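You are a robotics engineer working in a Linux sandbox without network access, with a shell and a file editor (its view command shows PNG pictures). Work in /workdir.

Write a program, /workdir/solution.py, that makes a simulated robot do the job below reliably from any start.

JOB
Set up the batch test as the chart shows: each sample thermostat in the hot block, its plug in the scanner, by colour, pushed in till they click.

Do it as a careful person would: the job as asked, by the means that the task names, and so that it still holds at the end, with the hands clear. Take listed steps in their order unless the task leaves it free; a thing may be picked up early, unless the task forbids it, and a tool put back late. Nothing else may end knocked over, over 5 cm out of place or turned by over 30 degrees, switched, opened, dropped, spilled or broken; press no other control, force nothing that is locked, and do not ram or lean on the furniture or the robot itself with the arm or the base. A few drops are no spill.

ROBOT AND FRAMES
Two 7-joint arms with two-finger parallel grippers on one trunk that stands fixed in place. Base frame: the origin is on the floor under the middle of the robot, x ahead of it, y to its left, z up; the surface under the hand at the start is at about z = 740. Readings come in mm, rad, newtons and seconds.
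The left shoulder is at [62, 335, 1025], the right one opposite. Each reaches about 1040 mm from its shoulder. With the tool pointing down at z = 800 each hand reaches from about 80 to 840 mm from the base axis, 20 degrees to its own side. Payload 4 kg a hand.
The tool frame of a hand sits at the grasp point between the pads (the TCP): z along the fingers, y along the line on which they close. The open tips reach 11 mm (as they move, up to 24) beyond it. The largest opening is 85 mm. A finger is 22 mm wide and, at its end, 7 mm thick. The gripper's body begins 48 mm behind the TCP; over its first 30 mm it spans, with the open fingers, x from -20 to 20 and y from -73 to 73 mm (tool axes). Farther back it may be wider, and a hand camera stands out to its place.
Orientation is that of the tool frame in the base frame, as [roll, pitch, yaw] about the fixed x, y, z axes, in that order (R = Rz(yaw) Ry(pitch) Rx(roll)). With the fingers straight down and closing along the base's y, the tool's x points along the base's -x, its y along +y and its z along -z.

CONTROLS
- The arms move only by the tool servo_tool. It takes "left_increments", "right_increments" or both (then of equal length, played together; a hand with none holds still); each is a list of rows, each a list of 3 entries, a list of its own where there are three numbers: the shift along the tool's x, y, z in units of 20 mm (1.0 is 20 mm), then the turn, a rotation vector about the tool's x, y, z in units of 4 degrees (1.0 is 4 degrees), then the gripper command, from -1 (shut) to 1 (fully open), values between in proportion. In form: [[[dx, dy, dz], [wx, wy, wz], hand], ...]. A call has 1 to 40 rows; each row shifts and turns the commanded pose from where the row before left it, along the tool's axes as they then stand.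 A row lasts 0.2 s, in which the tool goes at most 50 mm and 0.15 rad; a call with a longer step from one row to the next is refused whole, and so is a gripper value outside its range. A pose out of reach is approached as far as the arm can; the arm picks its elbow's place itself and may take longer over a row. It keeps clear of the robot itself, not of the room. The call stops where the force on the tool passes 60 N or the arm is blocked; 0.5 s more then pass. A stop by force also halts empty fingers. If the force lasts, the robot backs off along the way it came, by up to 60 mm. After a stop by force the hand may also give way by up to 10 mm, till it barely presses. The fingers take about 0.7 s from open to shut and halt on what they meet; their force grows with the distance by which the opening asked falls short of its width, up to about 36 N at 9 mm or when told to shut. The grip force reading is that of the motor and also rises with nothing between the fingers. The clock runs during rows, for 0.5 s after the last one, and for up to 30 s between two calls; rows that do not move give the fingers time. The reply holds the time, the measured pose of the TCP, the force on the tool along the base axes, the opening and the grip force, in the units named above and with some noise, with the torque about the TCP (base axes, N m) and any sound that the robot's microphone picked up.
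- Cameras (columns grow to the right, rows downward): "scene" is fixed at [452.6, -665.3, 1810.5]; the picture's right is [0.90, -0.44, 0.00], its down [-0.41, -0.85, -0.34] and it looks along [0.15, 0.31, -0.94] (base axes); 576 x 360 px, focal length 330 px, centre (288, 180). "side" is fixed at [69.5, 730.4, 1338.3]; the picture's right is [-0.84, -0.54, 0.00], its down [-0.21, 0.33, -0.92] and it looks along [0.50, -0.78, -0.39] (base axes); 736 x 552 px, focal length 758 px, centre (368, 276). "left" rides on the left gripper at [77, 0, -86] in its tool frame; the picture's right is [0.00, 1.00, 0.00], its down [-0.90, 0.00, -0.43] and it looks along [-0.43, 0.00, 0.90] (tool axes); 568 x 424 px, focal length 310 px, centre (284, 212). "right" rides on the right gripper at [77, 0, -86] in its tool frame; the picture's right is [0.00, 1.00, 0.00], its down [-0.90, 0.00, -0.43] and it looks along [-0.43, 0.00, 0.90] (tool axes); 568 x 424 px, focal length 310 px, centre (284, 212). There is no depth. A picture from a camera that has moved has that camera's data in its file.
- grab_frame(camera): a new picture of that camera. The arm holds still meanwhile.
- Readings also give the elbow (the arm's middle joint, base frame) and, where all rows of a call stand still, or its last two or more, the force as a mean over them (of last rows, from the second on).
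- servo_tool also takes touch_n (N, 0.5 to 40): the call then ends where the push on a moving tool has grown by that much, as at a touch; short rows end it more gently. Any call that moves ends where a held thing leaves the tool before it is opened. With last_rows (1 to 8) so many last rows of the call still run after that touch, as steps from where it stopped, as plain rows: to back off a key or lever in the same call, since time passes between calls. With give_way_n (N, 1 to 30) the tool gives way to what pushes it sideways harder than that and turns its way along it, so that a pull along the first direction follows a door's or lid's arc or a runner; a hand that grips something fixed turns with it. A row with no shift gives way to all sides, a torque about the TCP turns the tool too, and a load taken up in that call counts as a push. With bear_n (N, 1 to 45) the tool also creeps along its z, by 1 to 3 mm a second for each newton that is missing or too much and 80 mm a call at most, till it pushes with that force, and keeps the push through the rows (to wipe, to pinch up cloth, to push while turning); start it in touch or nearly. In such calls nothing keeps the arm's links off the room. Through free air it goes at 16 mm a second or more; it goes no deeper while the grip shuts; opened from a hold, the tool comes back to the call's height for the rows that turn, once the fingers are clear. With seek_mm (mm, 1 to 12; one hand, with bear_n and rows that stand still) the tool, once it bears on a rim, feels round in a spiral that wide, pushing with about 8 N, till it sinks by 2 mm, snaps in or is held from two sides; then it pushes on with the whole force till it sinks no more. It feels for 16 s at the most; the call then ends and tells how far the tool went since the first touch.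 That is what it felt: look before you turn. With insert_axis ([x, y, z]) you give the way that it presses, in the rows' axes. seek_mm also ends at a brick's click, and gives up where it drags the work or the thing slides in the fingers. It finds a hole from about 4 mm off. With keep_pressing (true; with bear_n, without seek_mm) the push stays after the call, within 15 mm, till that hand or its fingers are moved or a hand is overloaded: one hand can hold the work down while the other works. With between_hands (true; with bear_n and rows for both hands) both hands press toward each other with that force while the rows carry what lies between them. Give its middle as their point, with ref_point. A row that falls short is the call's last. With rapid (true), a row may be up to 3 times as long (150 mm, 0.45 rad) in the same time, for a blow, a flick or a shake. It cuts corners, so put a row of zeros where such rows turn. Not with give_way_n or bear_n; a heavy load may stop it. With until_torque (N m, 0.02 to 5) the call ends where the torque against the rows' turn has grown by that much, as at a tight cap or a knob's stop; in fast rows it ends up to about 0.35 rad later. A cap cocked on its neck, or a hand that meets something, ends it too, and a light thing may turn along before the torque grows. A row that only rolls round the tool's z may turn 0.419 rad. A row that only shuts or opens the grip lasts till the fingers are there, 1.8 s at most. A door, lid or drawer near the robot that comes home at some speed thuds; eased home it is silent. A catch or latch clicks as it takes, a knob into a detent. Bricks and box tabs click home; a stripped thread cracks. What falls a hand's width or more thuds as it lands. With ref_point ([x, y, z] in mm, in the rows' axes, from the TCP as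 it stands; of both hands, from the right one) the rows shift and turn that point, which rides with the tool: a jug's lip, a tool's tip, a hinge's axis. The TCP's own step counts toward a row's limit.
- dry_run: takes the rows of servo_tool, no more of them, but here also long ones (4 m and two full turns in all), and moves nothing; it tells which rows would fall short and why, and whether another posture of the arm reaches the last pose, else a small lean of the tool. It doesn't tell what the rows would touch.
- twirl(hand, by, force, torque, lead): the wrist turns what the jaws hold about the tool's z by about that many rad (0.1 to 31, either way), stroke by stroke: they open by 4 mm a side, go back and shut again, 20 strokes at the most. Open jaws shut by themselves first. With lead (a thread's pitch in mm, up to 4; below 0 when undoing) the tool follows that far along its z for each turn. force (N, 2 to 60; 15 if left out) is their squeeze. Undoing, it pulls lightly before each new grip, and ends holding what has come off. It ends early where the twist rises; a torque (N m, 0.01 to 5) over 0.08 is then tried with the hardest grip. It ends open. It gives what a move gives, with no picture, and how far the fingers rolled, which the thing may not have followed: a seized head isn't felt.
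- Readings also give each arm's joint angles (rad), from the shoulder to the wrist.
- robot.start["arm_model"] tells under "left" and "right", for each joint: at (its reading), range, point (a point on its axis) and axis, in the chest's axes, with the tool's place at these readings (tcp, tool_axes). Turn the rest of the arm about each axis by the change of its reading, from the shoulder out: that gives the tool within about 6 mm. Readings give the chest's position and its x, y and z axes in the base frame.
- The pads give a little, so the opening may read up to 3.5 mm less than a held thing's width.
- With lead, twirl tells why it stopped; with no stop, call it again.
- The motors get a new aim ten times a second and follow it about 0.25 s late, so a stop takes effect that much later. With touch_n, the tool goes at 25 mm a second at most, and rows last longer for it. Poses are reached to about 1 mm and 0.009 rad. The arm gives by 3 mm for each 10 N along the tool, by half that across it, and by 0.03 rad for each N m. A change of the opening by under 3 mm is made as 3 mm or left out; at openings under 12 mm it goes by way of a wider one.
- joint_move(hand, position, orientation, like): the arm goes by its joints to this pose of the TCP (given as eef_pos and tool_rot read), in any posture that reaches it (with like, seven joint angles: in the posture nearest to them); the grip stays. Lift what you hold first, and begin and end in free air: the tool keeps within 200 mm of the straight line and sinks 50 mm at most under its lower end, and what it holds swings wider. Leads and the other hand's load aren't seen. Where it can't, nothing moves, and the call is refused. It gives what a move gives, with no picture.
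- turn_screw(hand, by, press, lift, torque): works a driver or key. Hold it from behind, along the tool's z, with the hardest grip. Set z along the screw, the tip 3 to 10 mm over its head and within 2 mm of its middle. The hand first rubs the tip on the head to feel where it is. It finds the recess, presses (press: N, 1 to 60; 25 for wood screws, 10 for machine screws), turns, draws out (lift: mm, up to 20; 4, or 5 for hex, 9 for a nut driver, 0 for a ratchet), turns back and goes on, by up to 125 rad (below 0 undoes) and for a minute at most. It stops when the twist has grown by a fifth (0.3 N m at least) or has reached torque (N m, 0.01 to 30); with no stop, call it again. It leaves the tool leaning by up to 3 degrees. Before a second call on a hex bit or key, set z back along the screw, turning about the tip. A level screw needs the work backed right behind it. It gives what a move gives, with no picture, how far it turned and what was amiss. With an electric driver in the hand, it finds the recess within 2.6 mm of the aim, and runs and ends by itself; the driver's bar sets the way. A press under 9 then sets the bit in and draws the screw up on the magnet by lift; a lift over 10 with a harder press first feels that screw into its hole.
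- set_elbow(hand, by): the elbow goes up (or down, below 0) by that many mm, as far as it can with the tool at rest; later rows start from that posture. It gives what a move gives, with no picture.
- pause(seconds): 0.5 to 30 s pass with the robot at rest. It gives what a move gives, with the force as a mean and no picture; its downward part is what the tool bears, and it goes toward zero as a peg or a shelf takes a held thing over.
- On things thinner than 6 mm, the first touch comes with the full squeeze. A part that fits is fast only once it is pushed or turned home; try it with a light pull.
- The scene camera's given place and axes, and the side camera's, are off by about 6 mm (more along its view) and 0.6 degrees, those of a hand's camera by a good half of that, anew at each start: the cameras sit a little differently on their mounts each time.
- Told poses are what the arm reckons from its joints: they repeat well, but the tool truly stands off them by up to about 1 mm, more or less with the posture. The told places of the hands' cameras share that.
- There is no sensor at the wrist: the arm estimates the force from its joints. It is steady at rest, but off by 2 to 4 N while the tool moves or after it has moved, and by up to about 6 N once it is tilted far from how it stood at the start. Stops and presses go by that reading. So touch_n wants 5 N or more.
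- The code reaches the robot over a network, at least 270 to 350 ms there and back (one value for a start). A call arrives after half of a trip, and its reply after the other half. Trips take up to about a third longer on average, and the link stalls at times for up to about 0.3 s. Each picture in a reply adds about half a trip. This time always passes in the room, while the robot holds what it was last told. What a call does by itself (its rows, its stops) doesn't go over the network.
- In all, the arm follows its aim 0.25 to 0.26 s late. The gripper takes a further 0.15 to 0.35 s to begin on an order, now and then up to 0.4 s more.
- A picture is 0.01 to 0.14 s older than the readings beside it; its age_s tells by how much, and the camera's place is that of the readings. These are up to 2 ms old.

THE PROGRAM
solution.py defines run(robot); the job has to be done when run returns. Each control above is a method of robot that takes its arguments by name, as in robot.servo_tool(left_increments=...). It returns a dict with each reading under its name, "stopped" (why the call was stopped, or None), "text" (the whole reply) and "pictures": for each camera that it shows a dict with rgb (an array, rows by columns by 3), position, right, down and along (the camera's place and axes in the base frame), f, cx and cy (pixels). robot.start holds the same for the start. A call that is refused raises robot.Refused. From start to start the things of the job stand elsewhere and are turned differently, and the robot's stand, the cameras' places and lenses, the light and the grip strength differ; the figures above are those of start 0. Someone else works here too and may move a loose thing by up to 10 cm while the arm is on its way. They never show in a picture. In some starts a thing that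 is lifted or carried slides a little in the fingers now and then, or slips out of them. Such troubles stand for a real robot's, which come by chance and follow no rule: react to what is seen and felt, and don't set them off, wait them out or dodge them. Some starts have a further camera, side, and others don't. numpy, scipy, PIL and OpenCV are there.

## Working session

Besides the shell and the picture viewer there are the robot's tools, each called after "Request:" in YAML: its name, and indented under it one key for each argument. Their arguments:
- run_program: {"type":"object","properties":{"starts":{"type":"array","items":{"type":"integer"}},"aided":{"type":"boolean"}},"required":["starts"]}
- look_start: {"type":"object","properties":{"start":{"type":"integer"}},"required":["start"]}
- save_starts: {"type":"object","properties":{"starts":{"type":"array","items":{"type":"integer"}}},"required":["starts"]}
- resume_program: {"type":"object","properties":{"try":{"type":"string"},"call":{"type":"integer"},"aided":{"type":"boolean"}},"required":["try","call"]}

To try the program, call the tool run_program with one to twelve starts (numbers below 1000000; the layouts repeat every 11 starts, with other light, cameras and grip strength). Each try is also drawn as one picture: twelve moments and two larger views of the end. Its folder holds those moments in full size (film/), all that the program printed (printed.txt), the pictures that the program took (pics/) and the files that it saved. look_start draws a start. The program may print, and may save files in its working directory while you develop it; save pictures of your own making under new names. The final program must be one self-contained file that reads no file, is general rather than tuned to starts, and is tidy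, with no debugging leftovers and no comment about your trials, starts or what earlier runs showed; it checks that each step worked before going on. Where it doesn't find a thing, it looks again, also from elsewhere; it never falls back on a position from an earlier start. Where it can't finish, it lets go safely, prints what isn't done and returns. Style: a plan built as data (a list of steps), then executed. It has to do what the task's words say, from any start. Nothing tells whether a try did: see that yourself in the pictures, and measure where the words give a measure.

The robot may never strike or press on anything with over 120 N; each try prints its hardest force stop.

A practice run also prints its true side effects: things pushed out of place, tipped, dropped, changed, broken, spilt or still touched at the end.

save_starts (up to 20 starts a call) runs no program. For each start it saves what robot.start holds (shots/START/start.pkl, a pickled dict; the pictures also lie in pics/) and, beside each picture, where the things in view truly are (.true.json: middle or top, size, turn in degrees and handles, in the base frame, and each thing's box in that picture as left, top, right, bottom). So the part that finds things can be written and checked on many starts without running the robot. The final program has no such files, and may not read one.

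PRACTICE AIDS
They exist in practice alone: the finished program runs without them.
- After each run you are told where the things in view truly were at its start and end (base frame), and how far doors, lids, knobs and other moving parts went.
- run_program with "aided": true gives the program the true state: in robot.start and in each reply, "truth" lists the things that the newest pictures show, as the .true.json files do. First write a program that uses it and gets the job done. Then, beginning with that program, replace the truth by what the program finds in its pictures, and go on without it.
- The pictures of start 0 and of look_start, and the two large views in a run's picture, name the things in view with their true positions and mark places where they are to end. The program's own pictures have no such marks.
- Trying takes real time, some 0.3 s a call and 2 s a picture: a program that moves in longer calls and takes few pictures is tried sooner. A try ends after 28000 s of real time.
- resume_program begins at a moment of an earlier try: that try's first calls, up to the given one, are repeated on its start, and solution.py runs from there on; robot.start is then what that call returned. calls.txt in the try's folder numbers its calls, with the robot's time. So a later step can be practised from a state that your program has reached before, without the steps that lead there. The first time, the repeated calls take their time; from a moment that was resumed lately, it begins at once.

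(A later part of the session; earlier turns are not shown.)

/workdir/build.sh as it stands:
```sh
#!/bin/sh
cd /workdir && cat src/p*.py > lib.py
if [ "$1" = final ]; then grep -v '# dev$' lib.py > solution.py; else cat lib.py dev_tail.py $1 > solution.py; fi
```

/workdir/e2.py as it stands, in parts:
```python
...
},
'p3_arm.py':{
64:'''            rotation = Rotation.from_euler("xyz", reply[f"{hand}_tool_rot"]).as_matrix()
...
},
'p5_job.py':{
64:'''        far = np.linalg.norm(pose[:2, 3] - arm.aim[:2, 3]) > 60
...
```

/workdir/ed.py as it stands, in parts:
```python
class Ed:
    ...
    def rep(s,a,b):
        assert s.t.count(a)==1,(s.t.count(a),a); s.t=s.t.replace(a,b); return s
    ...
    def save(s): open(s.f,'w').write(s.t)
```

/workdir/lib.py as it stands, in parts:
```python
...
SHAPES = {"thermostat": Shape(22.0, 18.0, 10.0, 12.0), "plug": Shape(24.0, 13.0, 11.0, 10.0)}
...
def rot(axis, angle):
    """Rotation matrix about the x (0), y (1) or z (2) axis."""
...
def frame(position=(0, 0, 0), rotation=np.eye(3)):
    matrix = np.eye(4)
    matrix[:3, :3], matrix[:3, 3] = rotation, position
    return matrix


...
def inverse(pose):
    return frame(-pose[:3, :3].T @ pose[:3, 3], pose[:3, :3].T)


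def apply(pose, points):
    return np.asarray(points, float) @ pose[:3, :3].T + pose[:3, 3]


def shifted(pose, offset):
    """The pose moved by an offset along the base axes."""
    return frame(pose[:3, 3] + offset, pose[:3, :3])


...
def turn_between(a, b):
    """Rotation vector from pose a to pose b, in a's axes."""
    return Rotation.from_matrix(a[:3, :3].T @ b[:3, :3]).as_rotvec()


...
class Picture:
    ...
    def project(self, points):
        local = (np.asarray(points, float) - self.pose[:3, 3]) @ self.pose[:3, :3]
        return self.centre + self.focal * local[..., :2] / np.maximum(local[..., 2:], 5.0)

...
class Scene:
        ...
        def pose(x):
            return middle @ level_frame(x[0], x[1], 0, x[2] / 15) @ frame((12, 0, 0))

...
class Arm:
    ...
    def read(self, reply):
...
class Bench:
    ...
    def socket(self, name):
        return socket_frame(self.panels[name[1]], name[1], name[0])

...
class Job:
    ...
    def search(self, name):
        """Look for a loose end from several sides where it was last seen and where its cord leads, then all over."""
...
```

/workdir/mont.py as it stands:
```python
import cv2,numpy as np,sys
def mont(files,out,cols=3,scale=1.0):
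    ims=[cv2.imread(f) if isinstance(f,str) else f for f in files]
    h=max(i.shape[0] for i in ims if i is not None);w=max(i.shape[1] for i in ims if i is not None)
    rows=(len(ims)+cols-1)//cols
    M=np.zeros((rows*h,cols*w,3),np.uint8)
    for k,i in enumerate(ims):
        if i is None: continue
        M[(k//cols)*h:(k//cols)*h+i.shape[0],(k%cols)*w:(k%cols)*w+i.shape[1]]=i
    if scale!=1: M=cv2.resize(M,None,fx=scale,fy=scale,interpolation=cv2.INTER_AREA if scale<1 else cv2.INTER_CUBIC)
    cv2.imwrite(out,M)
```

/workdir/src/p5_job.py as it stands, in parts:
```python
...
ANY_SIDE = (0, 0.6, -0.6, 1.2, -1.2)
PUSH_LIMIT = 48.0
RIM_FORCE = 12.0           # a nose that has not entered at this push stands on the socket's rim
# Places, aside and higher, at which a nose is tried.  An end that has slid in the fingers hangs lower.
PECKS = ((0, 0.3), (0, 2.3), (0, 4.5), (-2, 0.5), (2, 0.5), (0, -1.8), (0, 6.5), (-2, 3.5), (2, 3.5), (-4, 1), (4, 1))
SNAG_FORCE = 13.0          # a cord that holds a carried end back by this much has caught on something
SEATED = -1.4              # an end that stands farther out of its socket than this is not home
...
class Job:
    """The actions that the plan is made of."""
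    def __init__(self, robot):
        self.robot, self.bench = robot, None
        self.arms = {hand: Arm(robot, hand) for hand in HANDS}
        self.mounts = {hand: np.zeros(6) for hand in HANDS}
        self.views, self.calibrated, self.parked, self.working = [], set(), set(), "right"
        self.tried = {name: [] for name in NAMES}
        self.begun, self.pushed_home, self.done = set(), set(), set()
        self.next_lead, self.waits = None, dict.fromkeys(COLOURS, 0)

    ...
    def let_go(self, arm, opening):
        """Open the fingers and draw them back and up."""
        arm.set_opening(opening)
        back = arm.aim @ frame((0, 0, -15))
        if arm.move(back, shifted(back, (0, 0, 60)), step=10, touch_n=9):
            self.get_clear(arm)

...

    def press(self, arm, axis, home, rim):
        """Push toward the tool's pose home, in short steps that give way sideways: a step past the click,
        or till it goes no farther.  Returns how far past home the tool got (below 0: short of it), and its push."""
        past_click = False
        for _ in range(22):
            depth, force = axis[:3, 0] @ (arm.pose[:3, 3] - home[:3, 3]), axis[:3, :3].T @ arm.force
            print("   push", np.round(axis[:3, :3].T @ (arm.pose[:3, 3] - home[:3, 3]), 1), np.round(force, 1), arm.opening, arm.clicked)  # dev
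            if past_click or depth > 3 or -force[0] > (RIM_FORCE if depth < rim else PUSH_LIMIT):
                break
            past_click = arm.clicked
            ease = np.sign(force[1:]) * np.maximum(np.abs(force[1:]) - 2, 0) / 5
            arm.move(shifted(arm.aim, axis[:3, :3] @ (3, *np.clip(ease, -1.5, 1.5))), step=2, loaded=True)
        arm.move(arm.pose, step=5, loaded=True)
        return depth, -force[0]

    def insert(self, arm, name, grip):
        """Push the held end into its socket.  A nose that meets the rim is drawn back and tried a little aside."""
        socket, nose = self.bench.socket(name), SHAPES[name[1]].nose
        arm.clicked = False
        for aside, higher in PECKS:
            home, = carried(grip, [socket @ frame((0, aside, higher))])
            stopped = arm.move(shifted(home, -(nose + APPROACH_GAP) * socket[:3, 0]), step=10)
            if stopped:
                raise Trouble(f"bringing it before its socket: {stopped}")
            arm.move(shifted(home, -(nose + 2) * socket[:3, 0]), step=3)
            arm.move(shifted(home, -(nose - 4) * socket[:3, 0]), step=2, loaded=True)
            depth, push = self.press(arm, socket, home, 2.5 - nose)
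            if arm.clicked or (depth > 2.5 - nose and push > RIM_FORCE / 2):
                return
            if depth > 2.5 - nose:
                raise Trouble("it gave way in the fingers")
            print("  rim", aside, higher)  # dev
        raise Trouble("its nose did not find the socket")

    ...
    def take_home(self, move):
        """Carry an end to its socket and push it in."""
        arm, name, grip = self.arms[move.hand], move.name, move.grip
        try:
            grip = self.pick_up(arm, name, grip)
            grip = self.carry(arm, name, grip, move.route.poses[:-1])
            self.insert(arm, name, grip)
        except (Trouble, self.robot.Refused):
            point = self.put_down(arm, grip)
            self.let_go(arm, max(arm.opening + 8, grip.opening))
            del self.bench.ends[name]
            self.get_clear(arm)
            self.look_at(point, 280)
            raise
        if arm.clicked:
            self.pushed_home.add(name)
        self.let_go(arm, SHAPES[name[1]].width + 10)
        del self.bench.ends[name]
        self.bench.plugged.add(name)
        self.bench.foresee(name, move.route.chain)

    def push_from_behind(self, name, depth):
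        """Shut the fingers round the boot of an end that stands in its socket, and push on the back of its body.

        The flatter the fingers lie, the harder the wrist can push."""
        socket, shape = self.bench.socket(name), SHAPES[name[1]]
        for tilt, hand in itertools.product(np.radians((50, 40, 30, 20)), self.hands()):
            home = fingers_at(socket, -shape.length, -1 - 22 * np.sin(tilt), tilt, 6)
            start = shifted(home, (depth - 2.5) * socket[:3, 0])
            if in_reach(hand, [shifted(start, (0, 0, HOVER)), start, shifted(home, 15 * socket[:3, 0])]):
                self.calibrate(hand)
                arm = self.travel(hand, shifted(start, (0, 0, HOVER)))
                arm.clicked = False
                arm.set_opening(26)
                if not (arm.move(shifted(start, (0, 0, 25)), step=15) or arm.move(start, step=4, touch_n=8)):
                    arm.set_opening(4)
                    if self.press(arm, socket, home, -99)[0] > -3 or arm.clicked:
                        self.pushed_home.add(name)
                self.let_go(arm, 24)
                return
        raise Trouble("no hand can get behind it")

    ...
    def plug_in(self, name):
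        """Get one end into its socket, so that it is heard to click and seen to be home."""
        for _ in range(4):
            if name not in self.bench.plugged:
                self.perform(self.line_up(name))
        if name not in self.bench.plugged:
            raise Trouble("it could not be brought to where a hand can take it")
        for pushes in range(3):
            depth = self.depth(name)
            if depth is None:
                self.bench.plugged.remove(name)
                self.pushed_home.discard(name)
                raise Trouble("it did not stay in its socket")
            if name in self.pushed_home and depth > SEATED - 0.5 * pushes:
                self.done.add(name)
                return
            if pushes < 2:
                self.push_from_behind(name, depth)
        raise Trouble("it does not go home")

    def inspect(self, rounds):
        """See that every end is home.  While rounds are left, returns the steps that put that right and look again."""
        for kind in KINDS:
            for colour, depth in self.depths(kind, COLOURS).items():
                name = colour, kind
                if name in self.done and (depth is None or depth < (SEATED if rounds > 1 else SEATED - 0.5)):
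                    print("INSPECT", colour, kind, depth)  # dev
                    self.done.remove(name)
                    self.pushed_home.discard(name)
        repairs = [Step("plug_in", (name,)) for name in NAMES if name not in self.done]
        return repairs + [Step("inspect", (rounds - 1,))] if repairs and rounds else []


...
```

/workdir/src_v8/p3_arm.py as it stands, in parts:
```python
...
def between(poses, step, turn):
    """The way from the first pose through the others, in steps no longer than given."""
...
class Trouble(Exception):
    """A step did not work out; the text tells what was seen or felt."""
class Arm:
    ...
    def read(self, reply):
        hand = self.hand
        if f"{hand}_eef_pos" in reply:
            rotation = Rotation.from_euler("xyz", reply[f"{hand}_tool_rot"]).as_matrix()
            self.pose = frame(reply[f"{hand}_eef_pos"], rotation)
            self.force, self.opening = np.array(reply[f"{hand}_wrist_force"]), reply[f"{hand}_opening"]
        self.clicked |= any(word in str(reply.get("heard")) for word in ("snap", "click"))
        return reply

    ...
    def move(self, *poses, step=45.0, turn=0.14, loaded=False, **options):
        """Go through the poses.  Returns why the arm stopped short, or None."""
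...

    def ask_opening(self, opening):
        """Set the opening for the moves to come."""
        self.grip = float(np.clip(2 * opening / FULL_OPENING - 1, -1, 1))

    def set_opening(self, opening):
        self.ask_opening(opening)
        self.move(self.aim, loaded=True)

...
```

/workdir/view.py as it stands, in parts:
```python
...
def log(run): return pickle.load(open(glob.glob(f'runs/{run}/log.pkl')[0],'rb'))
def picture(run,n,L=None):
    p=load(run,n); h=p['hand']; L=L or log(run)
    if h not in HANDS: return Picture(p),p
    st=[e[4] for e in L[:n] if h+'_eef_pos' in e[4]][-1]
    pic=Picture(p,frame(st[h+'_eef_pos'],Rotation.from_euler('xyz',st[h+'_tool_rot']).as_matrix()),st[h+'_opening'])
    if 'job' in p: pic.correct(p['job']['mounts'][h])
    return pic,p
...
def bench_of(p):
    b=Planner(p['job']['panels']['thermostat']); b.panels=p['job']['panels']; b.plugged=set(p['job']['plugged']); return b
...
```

```bash
cd /workdir && a=$(grep -n "plug_in.*'white', 'plug'" runs/036_start85/dev.txt | cut -d: -f1 | tr '\n' ' '); echo $a; set -- $a; sed -n "$1,$(($1+48))p" runs/036_start85/dev.txt | cut -c1-150; echo ....;  sed -n "$2,$(($2+50))p" runs/036_start85/dev.txt | cut -c1-150
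```

```text
110 402
 order Step(action='plug_in', arguments=(('white', 'plug'),), failures=0) []
  ('white', 'plug') plan right take_home (-19-466j) heading -33 tilt 15 opening 27 cost 1.0 route 0.00 [-32.-471.j -70.-486.j -70.-375.j] z 62
   .187 picture right plug_in/line_up/confirm/picture_from None
   .196 picture right plug_in/perform/take_home/carry None
  in hand 0.0 0.0 12.9 [-1.1  0.9  0.6]
   push [-8.   0.5 -0.3] [-3.4 -3.3 -0.6] 12.9 False
   push [-6.5  0.1  1.3] [-6.8 -0.6  3.9] 12.9 False
   push [-5.5  0.   1.4] [-10.7  -2.3   5.3] 12.9 False
   push [-4.9 -0.1  1.6] [-13.9  -1.6   4.8] 12.9 False
   push [-4.1  0.   1.7] [-16.5  -1.8   5.8] 12.9 False
   push [-3.8  0.1  1.8] [-20.2  -2.2   5.5] 12.9 False
   push [-3.4 -0.1  1.8] [-24.7  -1.6   7.1] 12.9 False
   push [-3.1  0.   1.9] [-27.2  -1.9   6.6] 12.9 False
   push [-2.9  0.   2.1] [-27.4  -1.3   6.5] 12.9 False
   push [-2.4  0.   2.5] [-27.5  -2.6   5.7] 12.9 False
   push [-2.2  0.   2.5] [-28.   -1.9   6.9] 12.9 False
   push [-1.9  0.   2.7] [-27.6  -1.2   6. ] 12.9 False
   push [-1.7 -0.1  2.7] [-27.4  -2.1   5.5] 12.9 False
   .212 servo_tool right plug_in/perform/take_home/insert/press/move 378.9 [377.5, -618.1, 810.5] 12.9 [-2.3, 0.8, 1.3] stopped in row 2 (right hand):
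   push [-1.4 -0.1  2.7] [-2.2 -1.1  1.3] 12.9 False
   push [-1.4 -0.1  2.7] [-7.3 -1.1  3.5] 12.9 False
   push [-1.3 -0.1  2.9] [-10.7  -0.4   3.3] 12.9 False
   push [-1.  -0.1  3. ] [-15.3  -1.9   5. ] 12.9 False
   push [-0.8  0.1  3.1] [-20.   -0.9   6.7] 12.9 False
   push [-0.5  0.1  3.1] [-24.   -1.1   6.9] 12.9 False
   push [-0.2  0.1  3.1] [-27.2  -1.5   6.5] 12.9 False
   push [-0.2  0.1  3. ] [-27.2  -0.9   5.6] 12.9 False
   push [0.  0.1 3. ] [-27.4  -2.1   4.6] 12.9 False
   .227 picture right plug_in/depth/depths/picture_of None
 marks 3 [284.20632998 211.75671474]
 depths plug {'white': np.float64(-3.25)}
   .230 picture right plug_in/depth/depths/picture_of None
 marks 2 [283.5 211.5]
 depths plug {'white': np.float64(-3.25)}
   push [-6.2 -0.   0.1] [-0.1 -1.3  0.6] 3.9 False
   push [-3.4  0.6  0.1] [-2.  -0.9  0.5] 3.6 False
   push [-3.1  0.7 -0.8] [-5.4 -0.8  1.1] 0.8 False
   push [-2.7  0.6 -1.2] [-9.  -0.1  1.4] 0.8 False
   push [-2.6  0.5 -2. ] [-11.7  -0.    1.7] 0.8 False
   push [-2.2  0.2 -2.5] [-15.1   0.1   2.2] 0.8 False
   push [-1.7  0.2 -3.5] [-20.3  -0.9   3.3] 0.8 False
   push [-1.6  0.2 -3.6] [-24.    0.1   3.5] 0.8 False
   push [-1.2  0.7 -3.9] [-25.6  -0.3   4.3] 0.8 False
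   push [-1.   0.7 -4.1] [-25.5  -0.1   4.6] 0.8 False
   push [-0.8  0.6 -4.1] [-25.9   0.5   4.7] 0.8 False
   push [-0.3  0.3 -4.8] [-26.3  -0.3   5. ] 0.8 False
   push [-0.1  0.2 -4.9] [-26.3   0.8   4.3] 0.8 False
   .249 servo_tool right plug_in/push_from_behind/press/move 430.7 [362.3, -602.1, 799.0] 1.1 [-2.3, 1.6, 2.7] stopped in row 2 (right hand): the arm 
   push [-0.5  0.4 -4.2] [-2.8 -0.5  2.7] 1.1 False
....
 order Step(action='plug_in', arguments=(('white', 'plug'),), failures=0) []
   .643 picture right plug_in/depth/depths/picture_of None
 marks 3 [283.72202487 211.31598792]
 depths plug {'white': np.float64(-2.25)}
   .646 picture right plug_in/depth/depths/picture_of None
 marks 3 [283.62750559 211.3385738 ]
 depths plug {'white': np.float64(-2.25)}
   push [-4.3  0.5  0.5] [ 0.4 -1.4  0.6] 3.6 False
   push [-2.3  0.6  0.4] [-2.6 -1.3  0.3] 3.1 False
   push [-2.   0.3 -0.6] [-6.6 -1.5  1.1] 1.7 False
   push [-1.8  0.4 -0.7] [-10.2  -2.3   1.9] 1.7 False
   push [-1.5  0.2 -1.3] [-14.1  -1.7   3.4] 1.7 False
   push [-1.2  0.3 -1.6] [-19.8  -2.    4.2] 1.7 False
   push [-0.6  0.5 -2. ] [-22.6  -3.3   3.8] 1.7 False
   push [-0.5  0.5 -2.1] [-26.9  -2.3   4.7] 1.7 False
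   push [-0.2  0.6 -2.4] [-32.5  -2.7   6.6] 1.7 False
   push [-0.   0.6 -2.3] [-36.1  -2.9   7.2] 1.7 False
   push [-0.1  0.7 -2.3] [-39.7  -2.6   6.3] 1.7 False
   push [ 0.1  0.6 -2.2] [-42.4  -3.5   6.1] 1.7 False
   push [ 0.3  0.7 -2.1] [-45.   -6.2   6.4] 1.7 False
   push [ 0.4  0.7 -2. ] [-46.8  -8.2   6.5] 1.7 False
   push [ 0.8  0.3 -2.1] [-47.2  -8.9   5.6] 1.7 False
   push [ 0.9  0.5 -2.3] [-52.   -9.8   7.5] 1.7 False
   .673 picture right plug_in/depth/depths/picture_of None
 marks 3 [283.80790826 211.49112325]
 depths plug {'white': np.float64(-2.25)}
   .676 picture right plug_in/depth/depths/picture_of None
 marks 2 [283.5 211.5]
 depths plug {'white': np.float64(-2.0)}
   push [-4.5  0.2  0.4] [-0.9 -1.8  2.1] 4.8 False
   push [-1.7 -0.6 -0.1] [-4.7 -0.3  2.4] 2.0 False
   push [-1.5 -0.7 -0.1] [-7.5 -0.3  2.6] 2.0 False
   push [-1.2 -0.7 -0.6] [-13.2  -1.1   5.1] 2.0 False
   push [-1.  -0.5 -0.5] [-16.3  -2.1   4.5] 2.0 False
   push [-0.8 -0.5 -0.9] [-20.9  -1.4   5.9] 2.0 False
   push [-0.7 -0.5 -0.9] [-23.9  -2.1   6. ] 2.0 False
   push [-0.5 -0.4 -0.9] [-28.8  -2.1   6.4] 2.0 False
   push [-0.3 -0.7 -0.9] [-32.5  -2.5   6. ] 2.0 False
   push [-0.1 -0.6 -0.9] [-35.8  -2.4   5.4] 2.0 False
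   push [ 0.  -0.6 -0.8] [-41.2  -3.    5.9] 2.0 False
   push [ 0.2 -0.6 -0.7] [-42.8  -4.6   8.2] 2.0 False
   push [ 0.6 -0.3 -0.6] [-44.   -6.    5.5] 2.0 False
   push [ 0.7 -0.3 -0.5] [-45.9  -7.9   7.1] 2.0 False
   push [ 0.9 -0.3 -0.6] [-45.9  -9.    6.5] 2.0 False
   .697 servo_tool right plug_in/push_from_behind/press/move 1291.5 [363.6, -604.5, 803.2] 2.0 [-2.4, 2.6, 3.0] stopped in row 2 (right hand): the arm
   push [ 2.1 -0.4 -0. ] [-3.5  0.1  3. ] 2.0 True
   push [ 2.3 -0.5  0.2] [-8.7 -0.5  4.5] 2.0 True
   .704 picture right plug_in/depth/depths/picture_of None
 marks 3 [284.27957216 211.02856669]
 depths plug {'white': np.float64(-0.25)}
 order Step(action='inspect', arguments=(2,), failures=0) []
```

```bash
cd /workdir && a=$(grep -n "plug_in.*'blue', 'thermostat'" runs/036_start81/dev.txt | cut -d: -f1 | tr '\n' ' '); echo $a; set -- $a; sed -n "$1,$(($1+62))p" runs/036_start81/dev.txt | cut -c1-150
```

```text
53 118 169 463
 order Step(action='plug_in', arguments=(('blue', 'thermostat'),), failures=0) []
  ('blue', 'thermostat') plan right take_home (-35+77j) heading 57 tilt 35 opening 47 cost 8.5 route 0.25 [-47.+79.j -70.+79.j -70.-63.j] z 62
   .108 picture right plug_in/line_up/confirm/picture_from None
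   .109 dry_run line_up right hand would fall short: row 2, 3, 4, 5 (row 2: joint 7 at its end (1 is at the shoulder); short by 42.0 mm and 0.244 rad;
   .111 joint_move right plug_in/line_up/swing_over/swing_to 177.9 [594.7, 199.9, 990.1] 84.8 [0.721, 0.73, 0.026, 1.15, -0.305, 0.689, 0.485] None No
   .120 picture right plug_in/perform/take_home/carry None
  in hand 2.4 6.0 18.4 [-1.1  0.5 -2.5]
   push [-9.7  0.6  0.2] [-3.7  1.1 -0.7] 18.4 False
   push [-7.9  0.8  0.2] [-6.1  0.7  0. ] 18.4 False
   push [-5.9  1.2  0.2] [-7.9  0.6  0.1] 17.9 False
   push [-4.9  1.9  0.4] [-14.2  -1.1   1.1] 17.9 False
   push [-4.6  2.   0.1] [-19.4  -2.7   3.4] 17.9 False
   push [-3.   1.7 -0.5] [-21.3  -4.3   3.6] 17.9 False
   push [-1.1  1.5 -1.1] [-23.4  -4.7   3.8] 17.9 False
   push [-0.6  1.5 -1. ] [-25.1  -4.1   3.2] 17.9 False
   push [ 1.1  1.4 -1.4] [-27.9  -5.3   3.2] 17.9 False
   push [ 5.3  0.9 -1.9] [-26.   -5.3   1.9] 17.9 False
   .138 picture right plug_in/depth/depths/picture_of None
 marks 3 [283.65628363 211.0395263 ]
 depths thermostat {'blue': np.float64(-6.25)}
   .141 picture right plug_in/depth/depths/picture_of None
 marks 3 [284.36658739 211.14757052]
 depths thermostat {'blue': np.float64(-6.25)}
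   push [-8.7  0.3 -0.2] [-2.4  2.4 -1.5] 4.5 False
   push [-5.3 -0.2 -0. ] [-2.6  3.7 -2.4] 4.5 False
   push [-4.6  1.1 -0.4] [-5.3  2.7 -2.9] 4.5 False
   push [-4.   1.8 -2. ] [-8.4  1.5 -1.6] 1.9 False
   push [-3.6  2.  -2.2] [-14.7   0.7  -0.8] 1.3 False
   push [-3.3  2.5 -2.3] [-19.8  -0.1  -0.5] 1.3 False
   push [-3.2  2.9 -2.5] [-23.6  -1.1   0.6] 1.3 False
   push [-3.1  3.  -2.6] [-28.4  -1.6   1.3] 1.3 False
   push [-3.1  3.2 -2.8] [-34.1  -3.1   2.5] 1.3 False
   push [-2.9  3.5 -3. ] [-39.3  -3.6   4.3] 1.3 False
   push [-2.8  3.7 -3. ] [-41.5  -2.8   5.9] 1.3 False
   push [-2.5  3.9 -2.9] [-43.4  -1.9   6.7] 1.3 False
   push [-2.3  4.  -2.8] [-45.5  -0.7   7.3] 1.3 False
   push [-2.2  4.1 -2.8] [-47.3   0.1   8.7] 1.3 False
   push [-2.1  4.1 -2.8] [-49.2   0.9  10.1] 1.3 False
   .167 picture right plug_in/depth/depths/picture_of None
 marks 3 [283.82572225 210.8737178 ]
 depths thermostat {'blue': np.float64(-6.0)}
   .170 picture right plug_in/depth/depths/picture_of None
 marks 3 [284.34631344 210.29736603]
 depths thermostat {'blue': np.float64(-6.0)}
   push [-8.1  0.1  0.2] [-2.3 -0.2 -2.2] 3.5 False
   push [-5.1  0.2  0.3] [-3.4  0.7 -1.8] 3.5 False
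   push [-4.   1.   0.2] [-7.1  0.3 -1. ] 2.9 False
   push [-3.7  0.8 -0.5] [-10.1   0.2  -0.6] 1.3 False
   push [-3.6  1.4 -0.5] [-16.2  -0.6  -0.8] 1.3 False
   push [-3.4  1.8 -0.7] [-19.9  -1.8  -0.1] 1.3 False
   push [-3.2  1.9 -0.8] [-25.5  -2.6   0.6] 1.3 False
   push [-2.8  2.2 -1. ] [-30.9  -3.8   1.8] 1.3 False
   push [-2.6  2.6 -1.3] [-36.4  -5.2   3.5] 1.3 False
   push [-2.5  2.7 -1.3] [-41.   -5.5   4.2] 1.3 False
   push [-2.6  2.7 -1.4] [-43.6  -4.5   6.1] 1.3 False
   push [-2.5  2.7 -1.4] [-45.5  -3.1   7. ] 1.3 False
   push [-2.3  2.8 -1.3] [-47.5  -2.    8.1] 1.3 False
   push [-2.2  2.9 -1.4] [-49.1  -1.    9.7] 1.3 False
   .195 picture right plug_in/depth/depths/picture_of None
 marks 3 [284.06926617 211.33179326]
 depths thermostat {'blue': np.float64(-5.25)}
   .198 picture right plug_in/depth/depths/picture_of None
 marks 3 [284.64265471 210.84440811]
```

```bash
cd /workdir && sed -n 50,70p view.py; cat > zoom.py <<'E'
import sys
from view import *
run=sys.argv[1]; name=(sys.argv[2],sys.argv[3]); out=[]; L=log(run)
for a in sys.argv[4:]:
    pic,p=picture(run,int(a),L); b=bench_of(p); s=b.socket(name)
    c=pic.project(apply(s,[(-22,0,0)]))[0] if 'carry' not in p['names'] else np.array([284,262.])
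    im=cv2.getRectSubPix(pic.rgb[...,::-1].astype(np.uint8).copy(),(120,120),tuple(map(float,c)))
    im=cv2.resize(im,None,fx=3.5,fy=3.5,interpolation=cv2.INTER_CUBIC); cv2.putText(im,a,(5,20),0,.6,(0,0,255)); out.append(im)
while len(out)%4: out.append(out[0]*0)
cv2.imwrite('v/a.png',np.vstack([np.hstack(out[i:i+4]) for i in range(0,len(out),4)]))
E
python zoom.py 036_start85 white plug 196 227 230 643 646 673 676 704; cp v/a.png v/b.png; python zoom.py 036_start81 blue thermostat 120 138 141 167 170 195 198
```

```text
        pic,p=picture(run,n,L)
        if '--raw' in sys.argv: im=pic.rgb[...,::-1].astype(np.uint8).copy()
        else:
            b=bench_of(p); b.note(pic); im=draw(pic,b.ends.values())
        if '--crop' in sys.argv: im=cv2.resize(im[130:342,142:426],None,fx=2,fy=2,interpolation=cv2.INTER_CUBIC)
        cv2.putText(im,'%d %s'%(n,p['names'][1]),(5,15),0,.5,(255,255,255)); out.append(im)
    mont(out,'v/a.png',3 if len(out)!=4 else 2)
```

View /workdir/v/b.png

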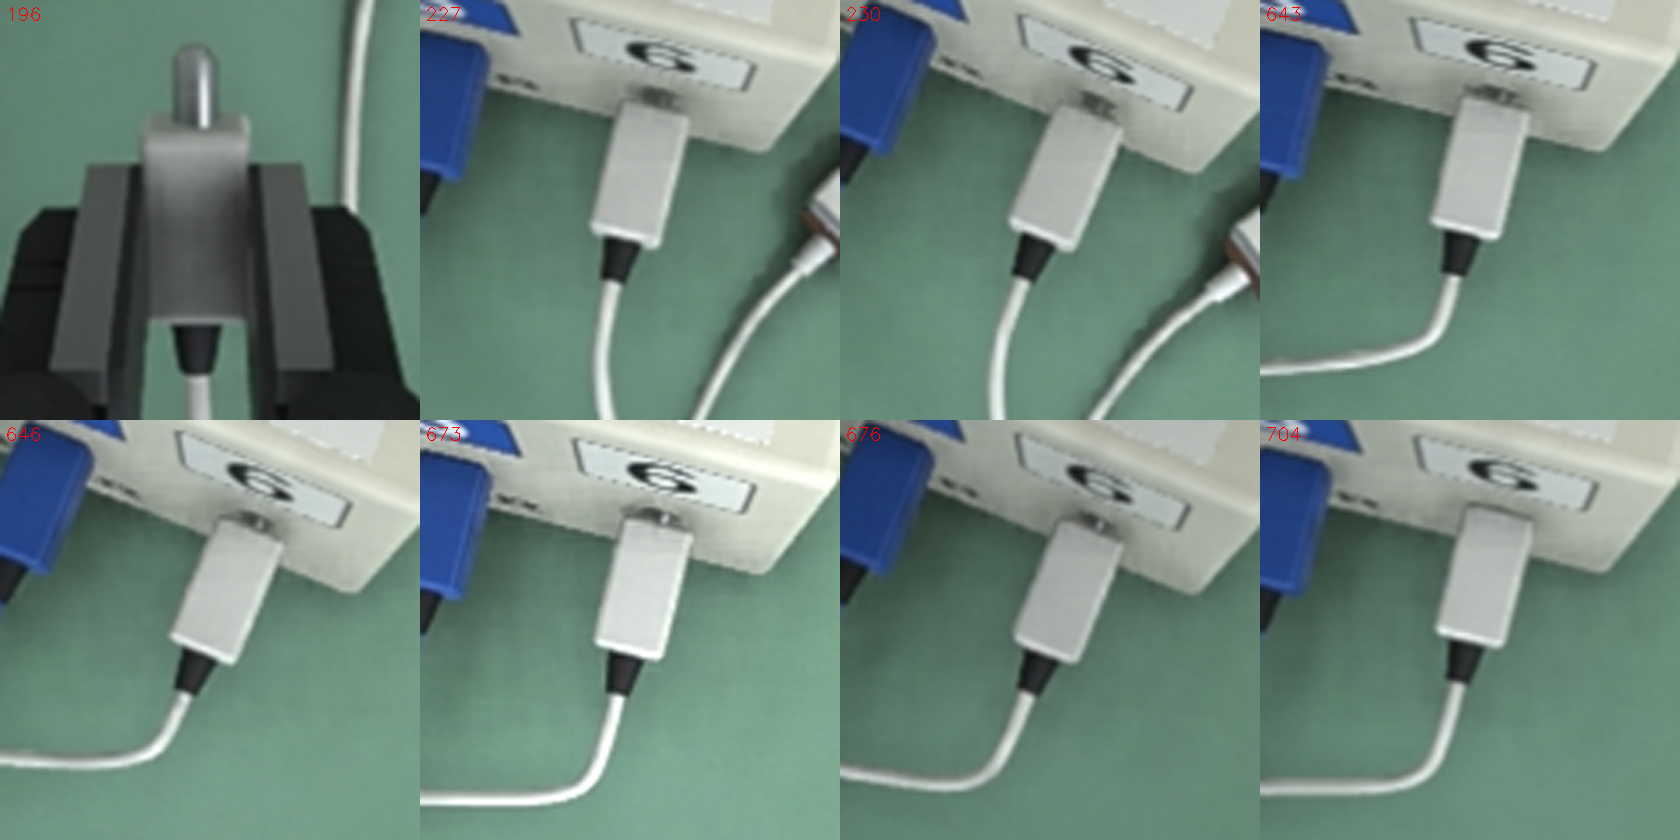

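View /workdir/v/a.png

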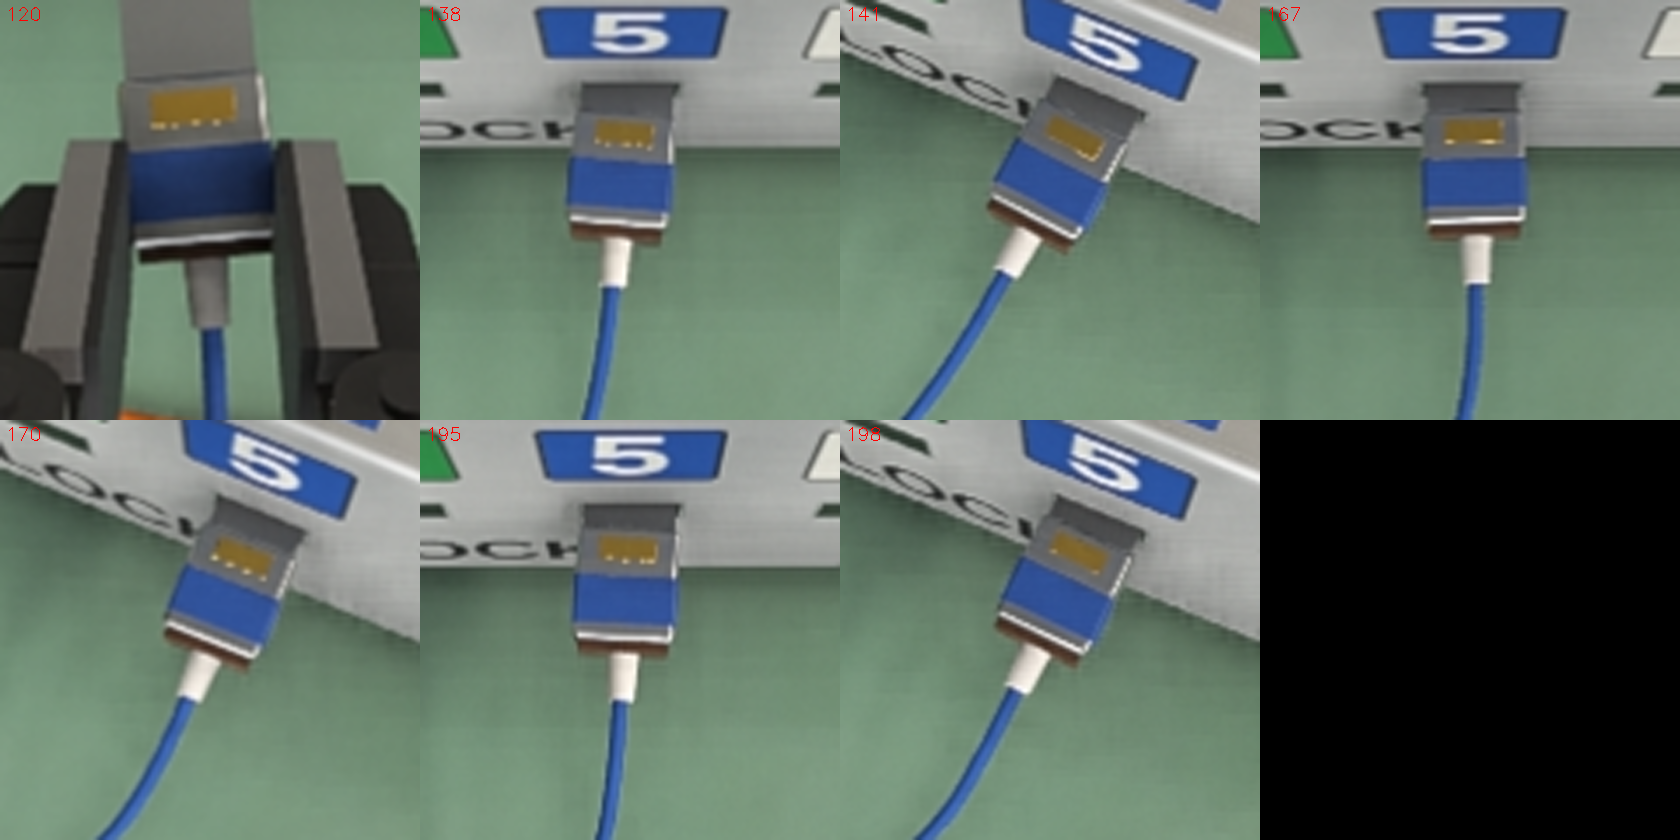

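```bash
cd /workdir && cat > pushstat.py <<'E'
import glob,re,sys,numpy as np
np.set_printoptions(precision=1,suppress=True,linewidth=200)
allp=[]
for run in sorted(sum((glob.glob(f'runs/{r}_start*') for r in sys.argv[1:]),[])):
    t=open(run+'/dev.txt').read().split('\n'); cur=None; name=''; mode='behind'; tilt=''
    for l in t+['end']:
        m=re.match(r'   push \[(.*?)\] \[(.*?)\] (\S+) (\w+)',l)
        if m:
            if cur is None: cur=[]
            cur.append([*map(float,m.group(1).split()),*map(float,m.group(2).split()),float(m.group(3)),m.group(4)=='True'])
            continue
        if l.startswith('   .') and 'press' in l: continue
        if cur:
            allp.append((run[5:],name,mode,tilt,np.array(cur))); cur=None
            if not l.startswith('  rim'): mode='behind'
        m=re.search(r"plug_in', arguments=\(\('(\w+)', '(\w+)'",l)
        if m: name=m.group(1)[:3]+m.group(2)[0]
        m=re.search(r"take_home .* tilt (\d+)",l)
        if m: tilt=m.group(1)
        if l.startswith('  in hand'): mode='grip'
g=[p for p in allp if p[2]=='grip']
print(len(g),'gripped pushes; clicked',sum(p[4][-1,7] for p in g))
for run,name,mode,tilt,a in allp:
    if mode=='behind' or not a[-1,7]:
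        i=np.argmax(-a[:,3]); print(run,int(run.split('start')[1])%11,name,mode,tilt if mode=='grip' else '','n',len(a),'2nd',a[min(1,len(a)-1),:3],'at max',a[i,:3],a[i,3:6],'end',a[-1,0],'CLICK' if a[-1,7] else '')
ok=[p[4] for p in g if p[4][-1,7]]
pre=np.array([a[a[:,7]==0][-1] for a in ok if (a[:,7]==0).any()])
print('before click: pos',np.percentile(pre[:,:3],[2,10,50,90,98],axis=0).T,'force',np.percentile(pre[:,3:6],[2,10,50,90,98],axis=0).T,sep='\n')
E
python pushstat.py 031 032 036
```

```text
403 gripped pushes; clicked 383.0
031_start55 0 yelt grip 25 n 2 2nd [-12.8   0.6  -0.7] at max [-12.8   0.6  -0.7] [-14.1  -0.    3. ] end -12.8 
031_start55 0 yelt behind  n 1 2nd [ 4.8 -2.4  5.9] at max [ 4.8 -2.4  5.9] [-2.   0.5 -0.3] end 4.8 
031_start57 2 orat grip 30 n 3 2nd [-11.3   1.5  -0.3] at max [-11.    1.7  -0.3] [-15.   -3.6   2.8] end -11.0 
031_start57 2 orat behind  n 2 2nd [ 2.4 -0.2  0.1] at max [ 2.4 -0.2  0.1] [-6.2 -2.7 -0.3] end 2.4 CLICK
031_start58 3 yelt behind  n 14 2nd [-1.3 -0.3 -0.2] at max [ 1.2 -0.3 -1.4] [-49.9  -9.8   8.8] end 1.2 
031_start59 4 blut grip 35 n 3 2nd [-11.7   1.1  -1.2] at max [-11.4   1.9  -1. ] [-16.2  -1.4   4.1] end -11.4 
031_start59 4 blut behind  n 5 2nd [-1.7 -0.8  0.2] at max [ 2.8 -0.2 -0.3] [-14.5  -2.7   2.9] end 2.8 CLICK
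031_start64 9 redp grip 20 n 22 2nd [-7.5  0.4 -1.1] at max [-3.2 -0.2  0.4] [-31.5  -1.3   6.3] end -1.9 
031_start64 9 redp behind  n 8 2nd [-4.7 -0.4  0.2] at max [ 0.9 -1.5 -2.4] [-25.3   2.4   3.3] end 0.9 CLICK
032_start66 0 yelt grip 20 n 9 2nd [-7.7  0.   0.7] at max [ 0.8  0.2 -0.4] [-21.6  -2.2   5.9] end 4.3 
032_start66 0 yelt behind  n 7 2nd [-1.6 -0.1  0.7] at max [ 0.2  0.  -1.8] [-25.3  -0.2   6. ] end 0.2 CLICK
032_start66 0 redt behind  n 15 2nd [-0.9  0.1  0.1] at max [ 2.1  0.4 -1.4] [-48.1   2.7  16.4] end 2.1 
032_start66 0 yelt behind  n 22 2nd [-0.9 -0.2  0.2] at max [ 1.9  0.5 -1.2] [-42.5  -4.5  16.8] end 2.4 
032_start68 2 orat grip 35 n 2 2nd [-11.2   0.2   0. ] at max [-11.2   0.2   0. ] [-14.6  -4.6   2.2] end -11.2 
032_start68 2 orat behind  n 7 2nd [-3.2 -1.7  0.1] at max [ 3.  -0.6  0.6] [-21.1  -2.6   2.5] end 3.0 CLICK
032_start70 4 redt grip 20 n 2 2nd [-12.2  -0.2  -1.4] at max [-12.2  -0.2  -1.4] [-12.3   0.6   3. ] end -12.2 
032_start70 4 redt behind  n 10 2nd [-5.5 -0.4  4.1] at max [ 3.7 -0.2  2.6] [-33.8   2.    4.1] end 3.7 CLICK
032_start71 5 gret grip 20 n 3 2nd [-12.1   0.2  -0.3] at max [-11.9   0.1  -0.1] [-14.9  -2.7   5.6] end -11.9 
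032_start71 5 gret behind  n 1 2nd [ 5.2 -3.7  4.5] at max [ 5.2 -3.7  4.5] [-0.4 -0.1  0.1] end 5.2 
032_start75 9 whit grip 20 n 3 2nd [-10.9   2.1  -1.4] at max [-10.7   2.2  -1.2] [-12.9  -3.8   1.8] end -10.7 
032_start75 9 whit behind  n 5 2nd [-0.6  0.3  4.2] at max [3.8 1.1 4. ] [-14.6  -4.    1.2] end 3.8 CLICK
036_start79 2 orat grip 35 n 16 2nd [-9.3  1.1 -0. ] at max [-4.7  1.8  0.9] [-34.2   3.3   6.8] end 4.2 
036_start79 2 orat behind  n 13 2nd [-5.6  0.1 -0.3] at max [-2.7  2.2 -1.3] [-50.5  -4.7   6.2] end -2.7 
036_start79 2 orat behind  n 7 2nd [-3.9 -0.6 -0.1] at max [ 0.4  1.1 -0.4] [-22.   -1.    2.6] end 0.4 CLICK
036_start81 4 blut grip 35 n 10 2nd [-7.9  0.8  0.2] at max [ 1.1  1.4 -1.4] [-27.9  -5.3   3.2] end 5.3 
036_start81 4 blut behind  n 15 2nd [-5.3 -0.2 -0. ] at max [-2.1  4.1 -2.8] [-49.2   0.9  10.1] end -2.1 
036_start81 4 blut behind  n 14 2nd [-5.1  0.2  0.3] at max [-2.2  2.9 -1.4] [-49.1  -1.    9.7] end -2.2 
036_start81 4 blut behind  n 15 2nd [-4.9  0.3  0.6] at max [-1.6  3.3 -1.2] [-49.    1.4  11.5] end -1.6 
036_start81 4 blut behind  n 15 2nd [-4.3  0.  -0.4] at max [-1.1  3.  -1.2] [-48.1   0.6   9.9] end -1.1 
036_start81 4 blut behind  n 14 2nd [-3.4  0.4 -0.1] at max [-0.3  3.2 -1.1] [-49.1  -0.7   8.9] end -0.3 
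036_start81 4 blut behind  n 17 2nd [-2.5  0.1 -0.2] at max [ 0.4  3.  -1.3] [-47.4   1.4  12.7] end 0.3 CLICK
036_start81 4 blut behind  n 11 2nd [-1.6  0.5  0.1] at max [ 1.5 -0.  -0.3] [-50.3   4.1   7.2] end 1.5 
036_start82 5 blut grip 20 n 3 2nd [-11.6   0.2  -0.7] at max [-11.5   0.   -1.2] [-13.9   0.6   3.3] end -11.5 
036_start82 5 yelt grip 20 n 3 2nd [-11.2  -0.4   0. ] at max [-10.9  -0.4   0.3] [-14.4  -1.8   4.6] end -10.9 
036_start82 5 yelt grip 20 n 3 2nd [-11.3   1.2  -0.1] at max [-11.    1.2   0.2] [-12.   -1.7   4.6] end -11.0 
036_start82 5 grep grip 20 n 22 2nd [-7.1 -0.4  1.8] at max [-0.6 -0.1  5.8] [-26.9  -0.6   8. ] end -0.6 
036_start82 5 grep behind  n 22 2nd [-5.4  0.6 -0. ] at max [ -0.1  -0.1 -13.1] [-24.7  -1.1   1.1] end -0.1 
036_start82 5 grep behind  n 22 2nd [-6.4  0.1 -0.7] at max [-3.5  0.4 -6. ] [-25.3  -2.7   3.7] end -0.9 
036_start82 5 grep behind  n 5 2nd [-4.8 -0.4  0.2] at max [ 3.6 -0.2  0.5] [ 1.3 -0.7  0.9] end 3.6 
036_start82 5 grep behind  n 5 2nd [-5.7 -0.1  0.5] at max [-5.7 -0.1  0.5] [ 1.3 -0.7  1.1] end 3.7 
036_start82 5 grep behind  n 5 2nd [-5.4  0.9  0.1] at max [3.2 0.1 0.2] [ 0.8 -0.1  1.7] end 3.2 
036_start82 5 grep behind  n 5 2nd [-5.1 -0.3 -0.4] at max [ 0.4  0.4 -0.2] [ 1.7 -0.6  1.2] end 4.1 
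036_start85 8 whip grip 15 n 22 2nd [-6.5  0.1  1.3] at max [-2.2  0.   2.5] [-28.   -1.9   6.9] end 0.0 
036_start85 8 whip behind  n 22 2nd [-3.4  0.6  0.1] at max [-0.3  0.3 -4.8] [-26.3  -0.3   5. ] end 1.7 
036_start85 8 whip behind  n 22 2nd [-2.4  0.2 -0.6] at max [-0.5 -0.  -0.9] [-26.    0.8   5.7] end 1.5 
036_start85 8 whit grip 15 n 10 2nd [-8.5 -0.5 -0.8] at max [ 3.  -0.1 -1.2] [-27.6  -2.6   3.6] end 3.0 
036_start85 8 whit behind  n 6 2nd [-3.2  0.6 -0.3] at max [ 0.8 -0.1  0. ] [-18.7  -2.1   3.4] end 0.8 CLICK
036_start85 8 yelt grip 25 n 2 2nd [-11.6   0.9  -0.4] at max [-11.6   0.9  -0.4] [-12.6  -3.1   2.8] end -11.6 
036_start85 8 yelt grip 25 n 3 2nd [-11.3   0.3   0.7] at max [-11.    0.3   0.9] [-15.8  -4.1   4.2] end -11.0 
036_start85 8 yelt grip 25 n 9 2nd [-8.4  0.4 -0.2] at max [ 3.7  0.  -1.4] [-21.7  -2.4   2. ] end 3.7 
036_start85 8 yelt behind  n 7 2nd [-2.4  0.1  0.2] at max [ 0.4  0.1 -1.5] [-22.1  -3.7   2.6] end 0.4 CLICK
036_start85 8 whip behind  n 16 2nd [-2.3  0.6  0.4] at max [ 0.9  0.5 -2.3] [-52.   -9.8   7.5] end 0.9 
036_start85 8 whip behind  n 17 2nd [-1.7 -0.6 -0.1] at max [ 0.7 -0.3 -0.5] [-45.9  -7.9   7.1] end 2.3 CLICK
before click: pos
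[[-5.5 -4.8 -3.7 -1.8 -0.7]
 [-0.7 -0.3  0.2  0.7  1.1]
 [-0.8 -0.2  0.2  0.8  1.1]]
force
[[-24.4 -20.8 -14.9 -10.   -7.6]
 [ -5.2  -3.7  -0.7   2.9   5.3]
 [ -0.1   1.3   3.6   5.5   6.6]]
```

```bash
cd /workdir && cat ed.py && cat > e1.py <<'E'
from ed import Ed
Ed('p5_job.py').rep('''PUSH_LIMIT = 48.0
''','''PUSH_LIMIT = 48.0
STUCK_FORCE = 21.0         # an end that has not clicked at this push may sit askew, and is rocked
ROCKING = 0.08 * np.array([(0, -1, 0), (0, 1, 0), (0, 0, 0), (0, 0, 1), (0, 0, -1), (0, 0, 0)])    # rotation vectors
''').between('    def press(self','    def insert(','''    def press(self, arm, socket, home, rim=None):
        """Push toward the tool's pose home in short steps: one past the click, or till it goes no farther.

        The arm bends under the push, so each step steers the tool back.  With an end in its fingers, which may meet
        the rim short of a depth, the tool gives way sideways; from behind it keeps to the socket's axis.
        Returns how far past home the tool got (below 0: short of it), and its push."""
        axes, rocking, wanted = socket[:3, :3], itertools.cycle(ROCKING), home
        stuck = past_click = False
        for _ in range(30):
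            depth, force = axes[:, 0] @ (arm.pose[:3, 3] - home[:3, 3]), axes.T @ arm.force
            print("   push", np.round(axes.T @ (arm.pose[:3, 3] - home[:3, 3]), 1), np.round(force, 1), arm.opening, arm.clicked, np.round(np.degrees(axes.T @ home[:3, :3] @ turn_between(home, arm.pose)), 1))  # dev
            if past_click or depth > 3 or -force[0] > (RIM_FORCE if rim and depth < rim else PUSH_LIMIT):
                break
            past_click = arm.clicked
            stuck = (stuck or -force[0] > STUCK_FORCE) and not past_click
            aside = (np.sign(force) * np.maximum(np.abs(force) - 2, 0) / 5 if rim
                     else 0.8 * axes.T @ (wanted[:3, 3] - arm.pose[:3, 3]))
            lean = Rotation.from_rotvec(next(rocking) if stuck else np.zeros(3)).as_matrix()
            before, wanted = wanted, socket @ frame((0, 0, 0), lean) @ inverse(socket) @ home
            aside = np.clip(aside, -1.5, 1.5) + axes.T @ (wanted[:3, 3] - before[:3, 3])
            aim = frame(arm.aim[:3, 3] + axes @ (1.3 if stuck else 3, *aside[1:]),
                        wanted[:3, :3] @ arm.pose[:3, :3].T @ arm.aim[:3, :3])
            arm.move(aim, step=2, turn=0.035, loaded=True)
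        arm.move(arm.pose, step=5, loaded=True)
        return depth, -force[0]

''').rep('''        if arm.clicked:
            self.pushed_home.add(name)
        self.let_go(arm, SHAPES''','''        if arm.clicked:
            self.clicked.add(name)
        self.let_go(arm, SHAPES''').rep('''                if not (arm.move(shifted(start, (0, 0, 25)), step=15) or arm.move(start, step=4, touch_n=8)):
                    arm.set_opening(4)
                    if self.press(arm, socket, home, -99)[0] > -3 or arm.clicked:
                        self.pushed_home.add(name)
                self.let_go(arm, 24)
''','''                if not arm.move(shifted(start, (0, 0, 25)), step=15):
                    arm.brace_wrist()
                    if not arm.move(start, step=4, touch_n=8):
                        arm.set_opening(4)
                        self.press(arm, socket, home)
                if arm.clicked:
                    self.clicked.add(name)
                self.let_go(arm, 24)
''').rep('''                self.pushed_home.discard(name)
                raise Trouble("it did not stay in its socket")
            if name in self.pushed_home and depth > SEATED - 0.5 * pushes:
''','''                self.clicked.discard(name)
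                raise Trouble("it did not stay in its socket")
            if depth > SEATED - 0.5 * pushes if name in self.clicked else pushes and depth > SEATED:
''').rep('''                    self.done.remove(name)
                    self.pushed_home.discard(name)
''','''                    self.done.remove(name)
''').rep('self.begun, self.pushed_home, self.done','self.begun, self.clicked, self.done').save()
Ed('p3_arm.py').rep('''reply[f"{hand}_opening"]
''','''reply[f"{hand}_opening"]
            self.joints = reply[f"{hand}_joint angles"]
''').rep('''    def ask_opening(''','''    def brace_wrist(self):
        """Swing the elbow aside, so that a level push does not bear on one of the wrist's weak joints alone."""
        for _ in range(2):
            bend, roll = self.joints[5:]
            print("  brace", self.joints, -self.pose[2, 2] * max(abs(np.cos(roll)), abs(np.sin(roll) * np.sin(bend))))  # dev
            if -self.pose[2, 2] * max(abs(np.cos(roll)), abs(np.sin(roll) * np.sin(bend))) > 0.62:
                self.read(self.robot.set_elbow(hand=self.hand, by=-25))

    def ask_opening(''').save()
E
python e1.py; grep -n pushed_home src/*.py
cat > x_cock.py <<'E'


_count = [0]
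_ERR = [(7, 0), (0, 6), (-6, 0), (0, -6), (6, 4), (9, 0), (5, -5)]
_plain_insert = Job.insert


def _insert(self, arm, name, grip):
    pitch, yaw = np.radians(_ERR[_count[0] % len(_ERR)])
    _count[0] += 1
    print("  cocked", name, np.degrees([pitch, yaw]))
    tip = frame((SHAPES[name[1]].nose, 0, 0))
    error = tip @ frame((0, 0, 0), rot(2, yaw) @ rot(1, pitch)) @ inverse(tip)
    _plain_insert(self, arm, name, grip._replace(held=grip.held @ inverse(error)))


Job.insert = _insert
E
./build.sh x_cock.py; python -c "import solution"
```

```text
class Ed:
    def __init__(s,f): s.f='src/'+f; s.t=open(s.f).read()
    def rep(s,a,b):
        assert s.t.count(a)==1,(s.t.count(a),a); s.t=s.t.replace(a,b); return s
    def between(s,a,b,new):
        assert s.t.count(a)==1,(s.t.count(a),a); i=s.t.index(a); j=s.t.index(b,i); s.t=s.t[:i]+new+s.t[j:]; return s
    def save(s): open(s.f,'w').write(s.t)
```

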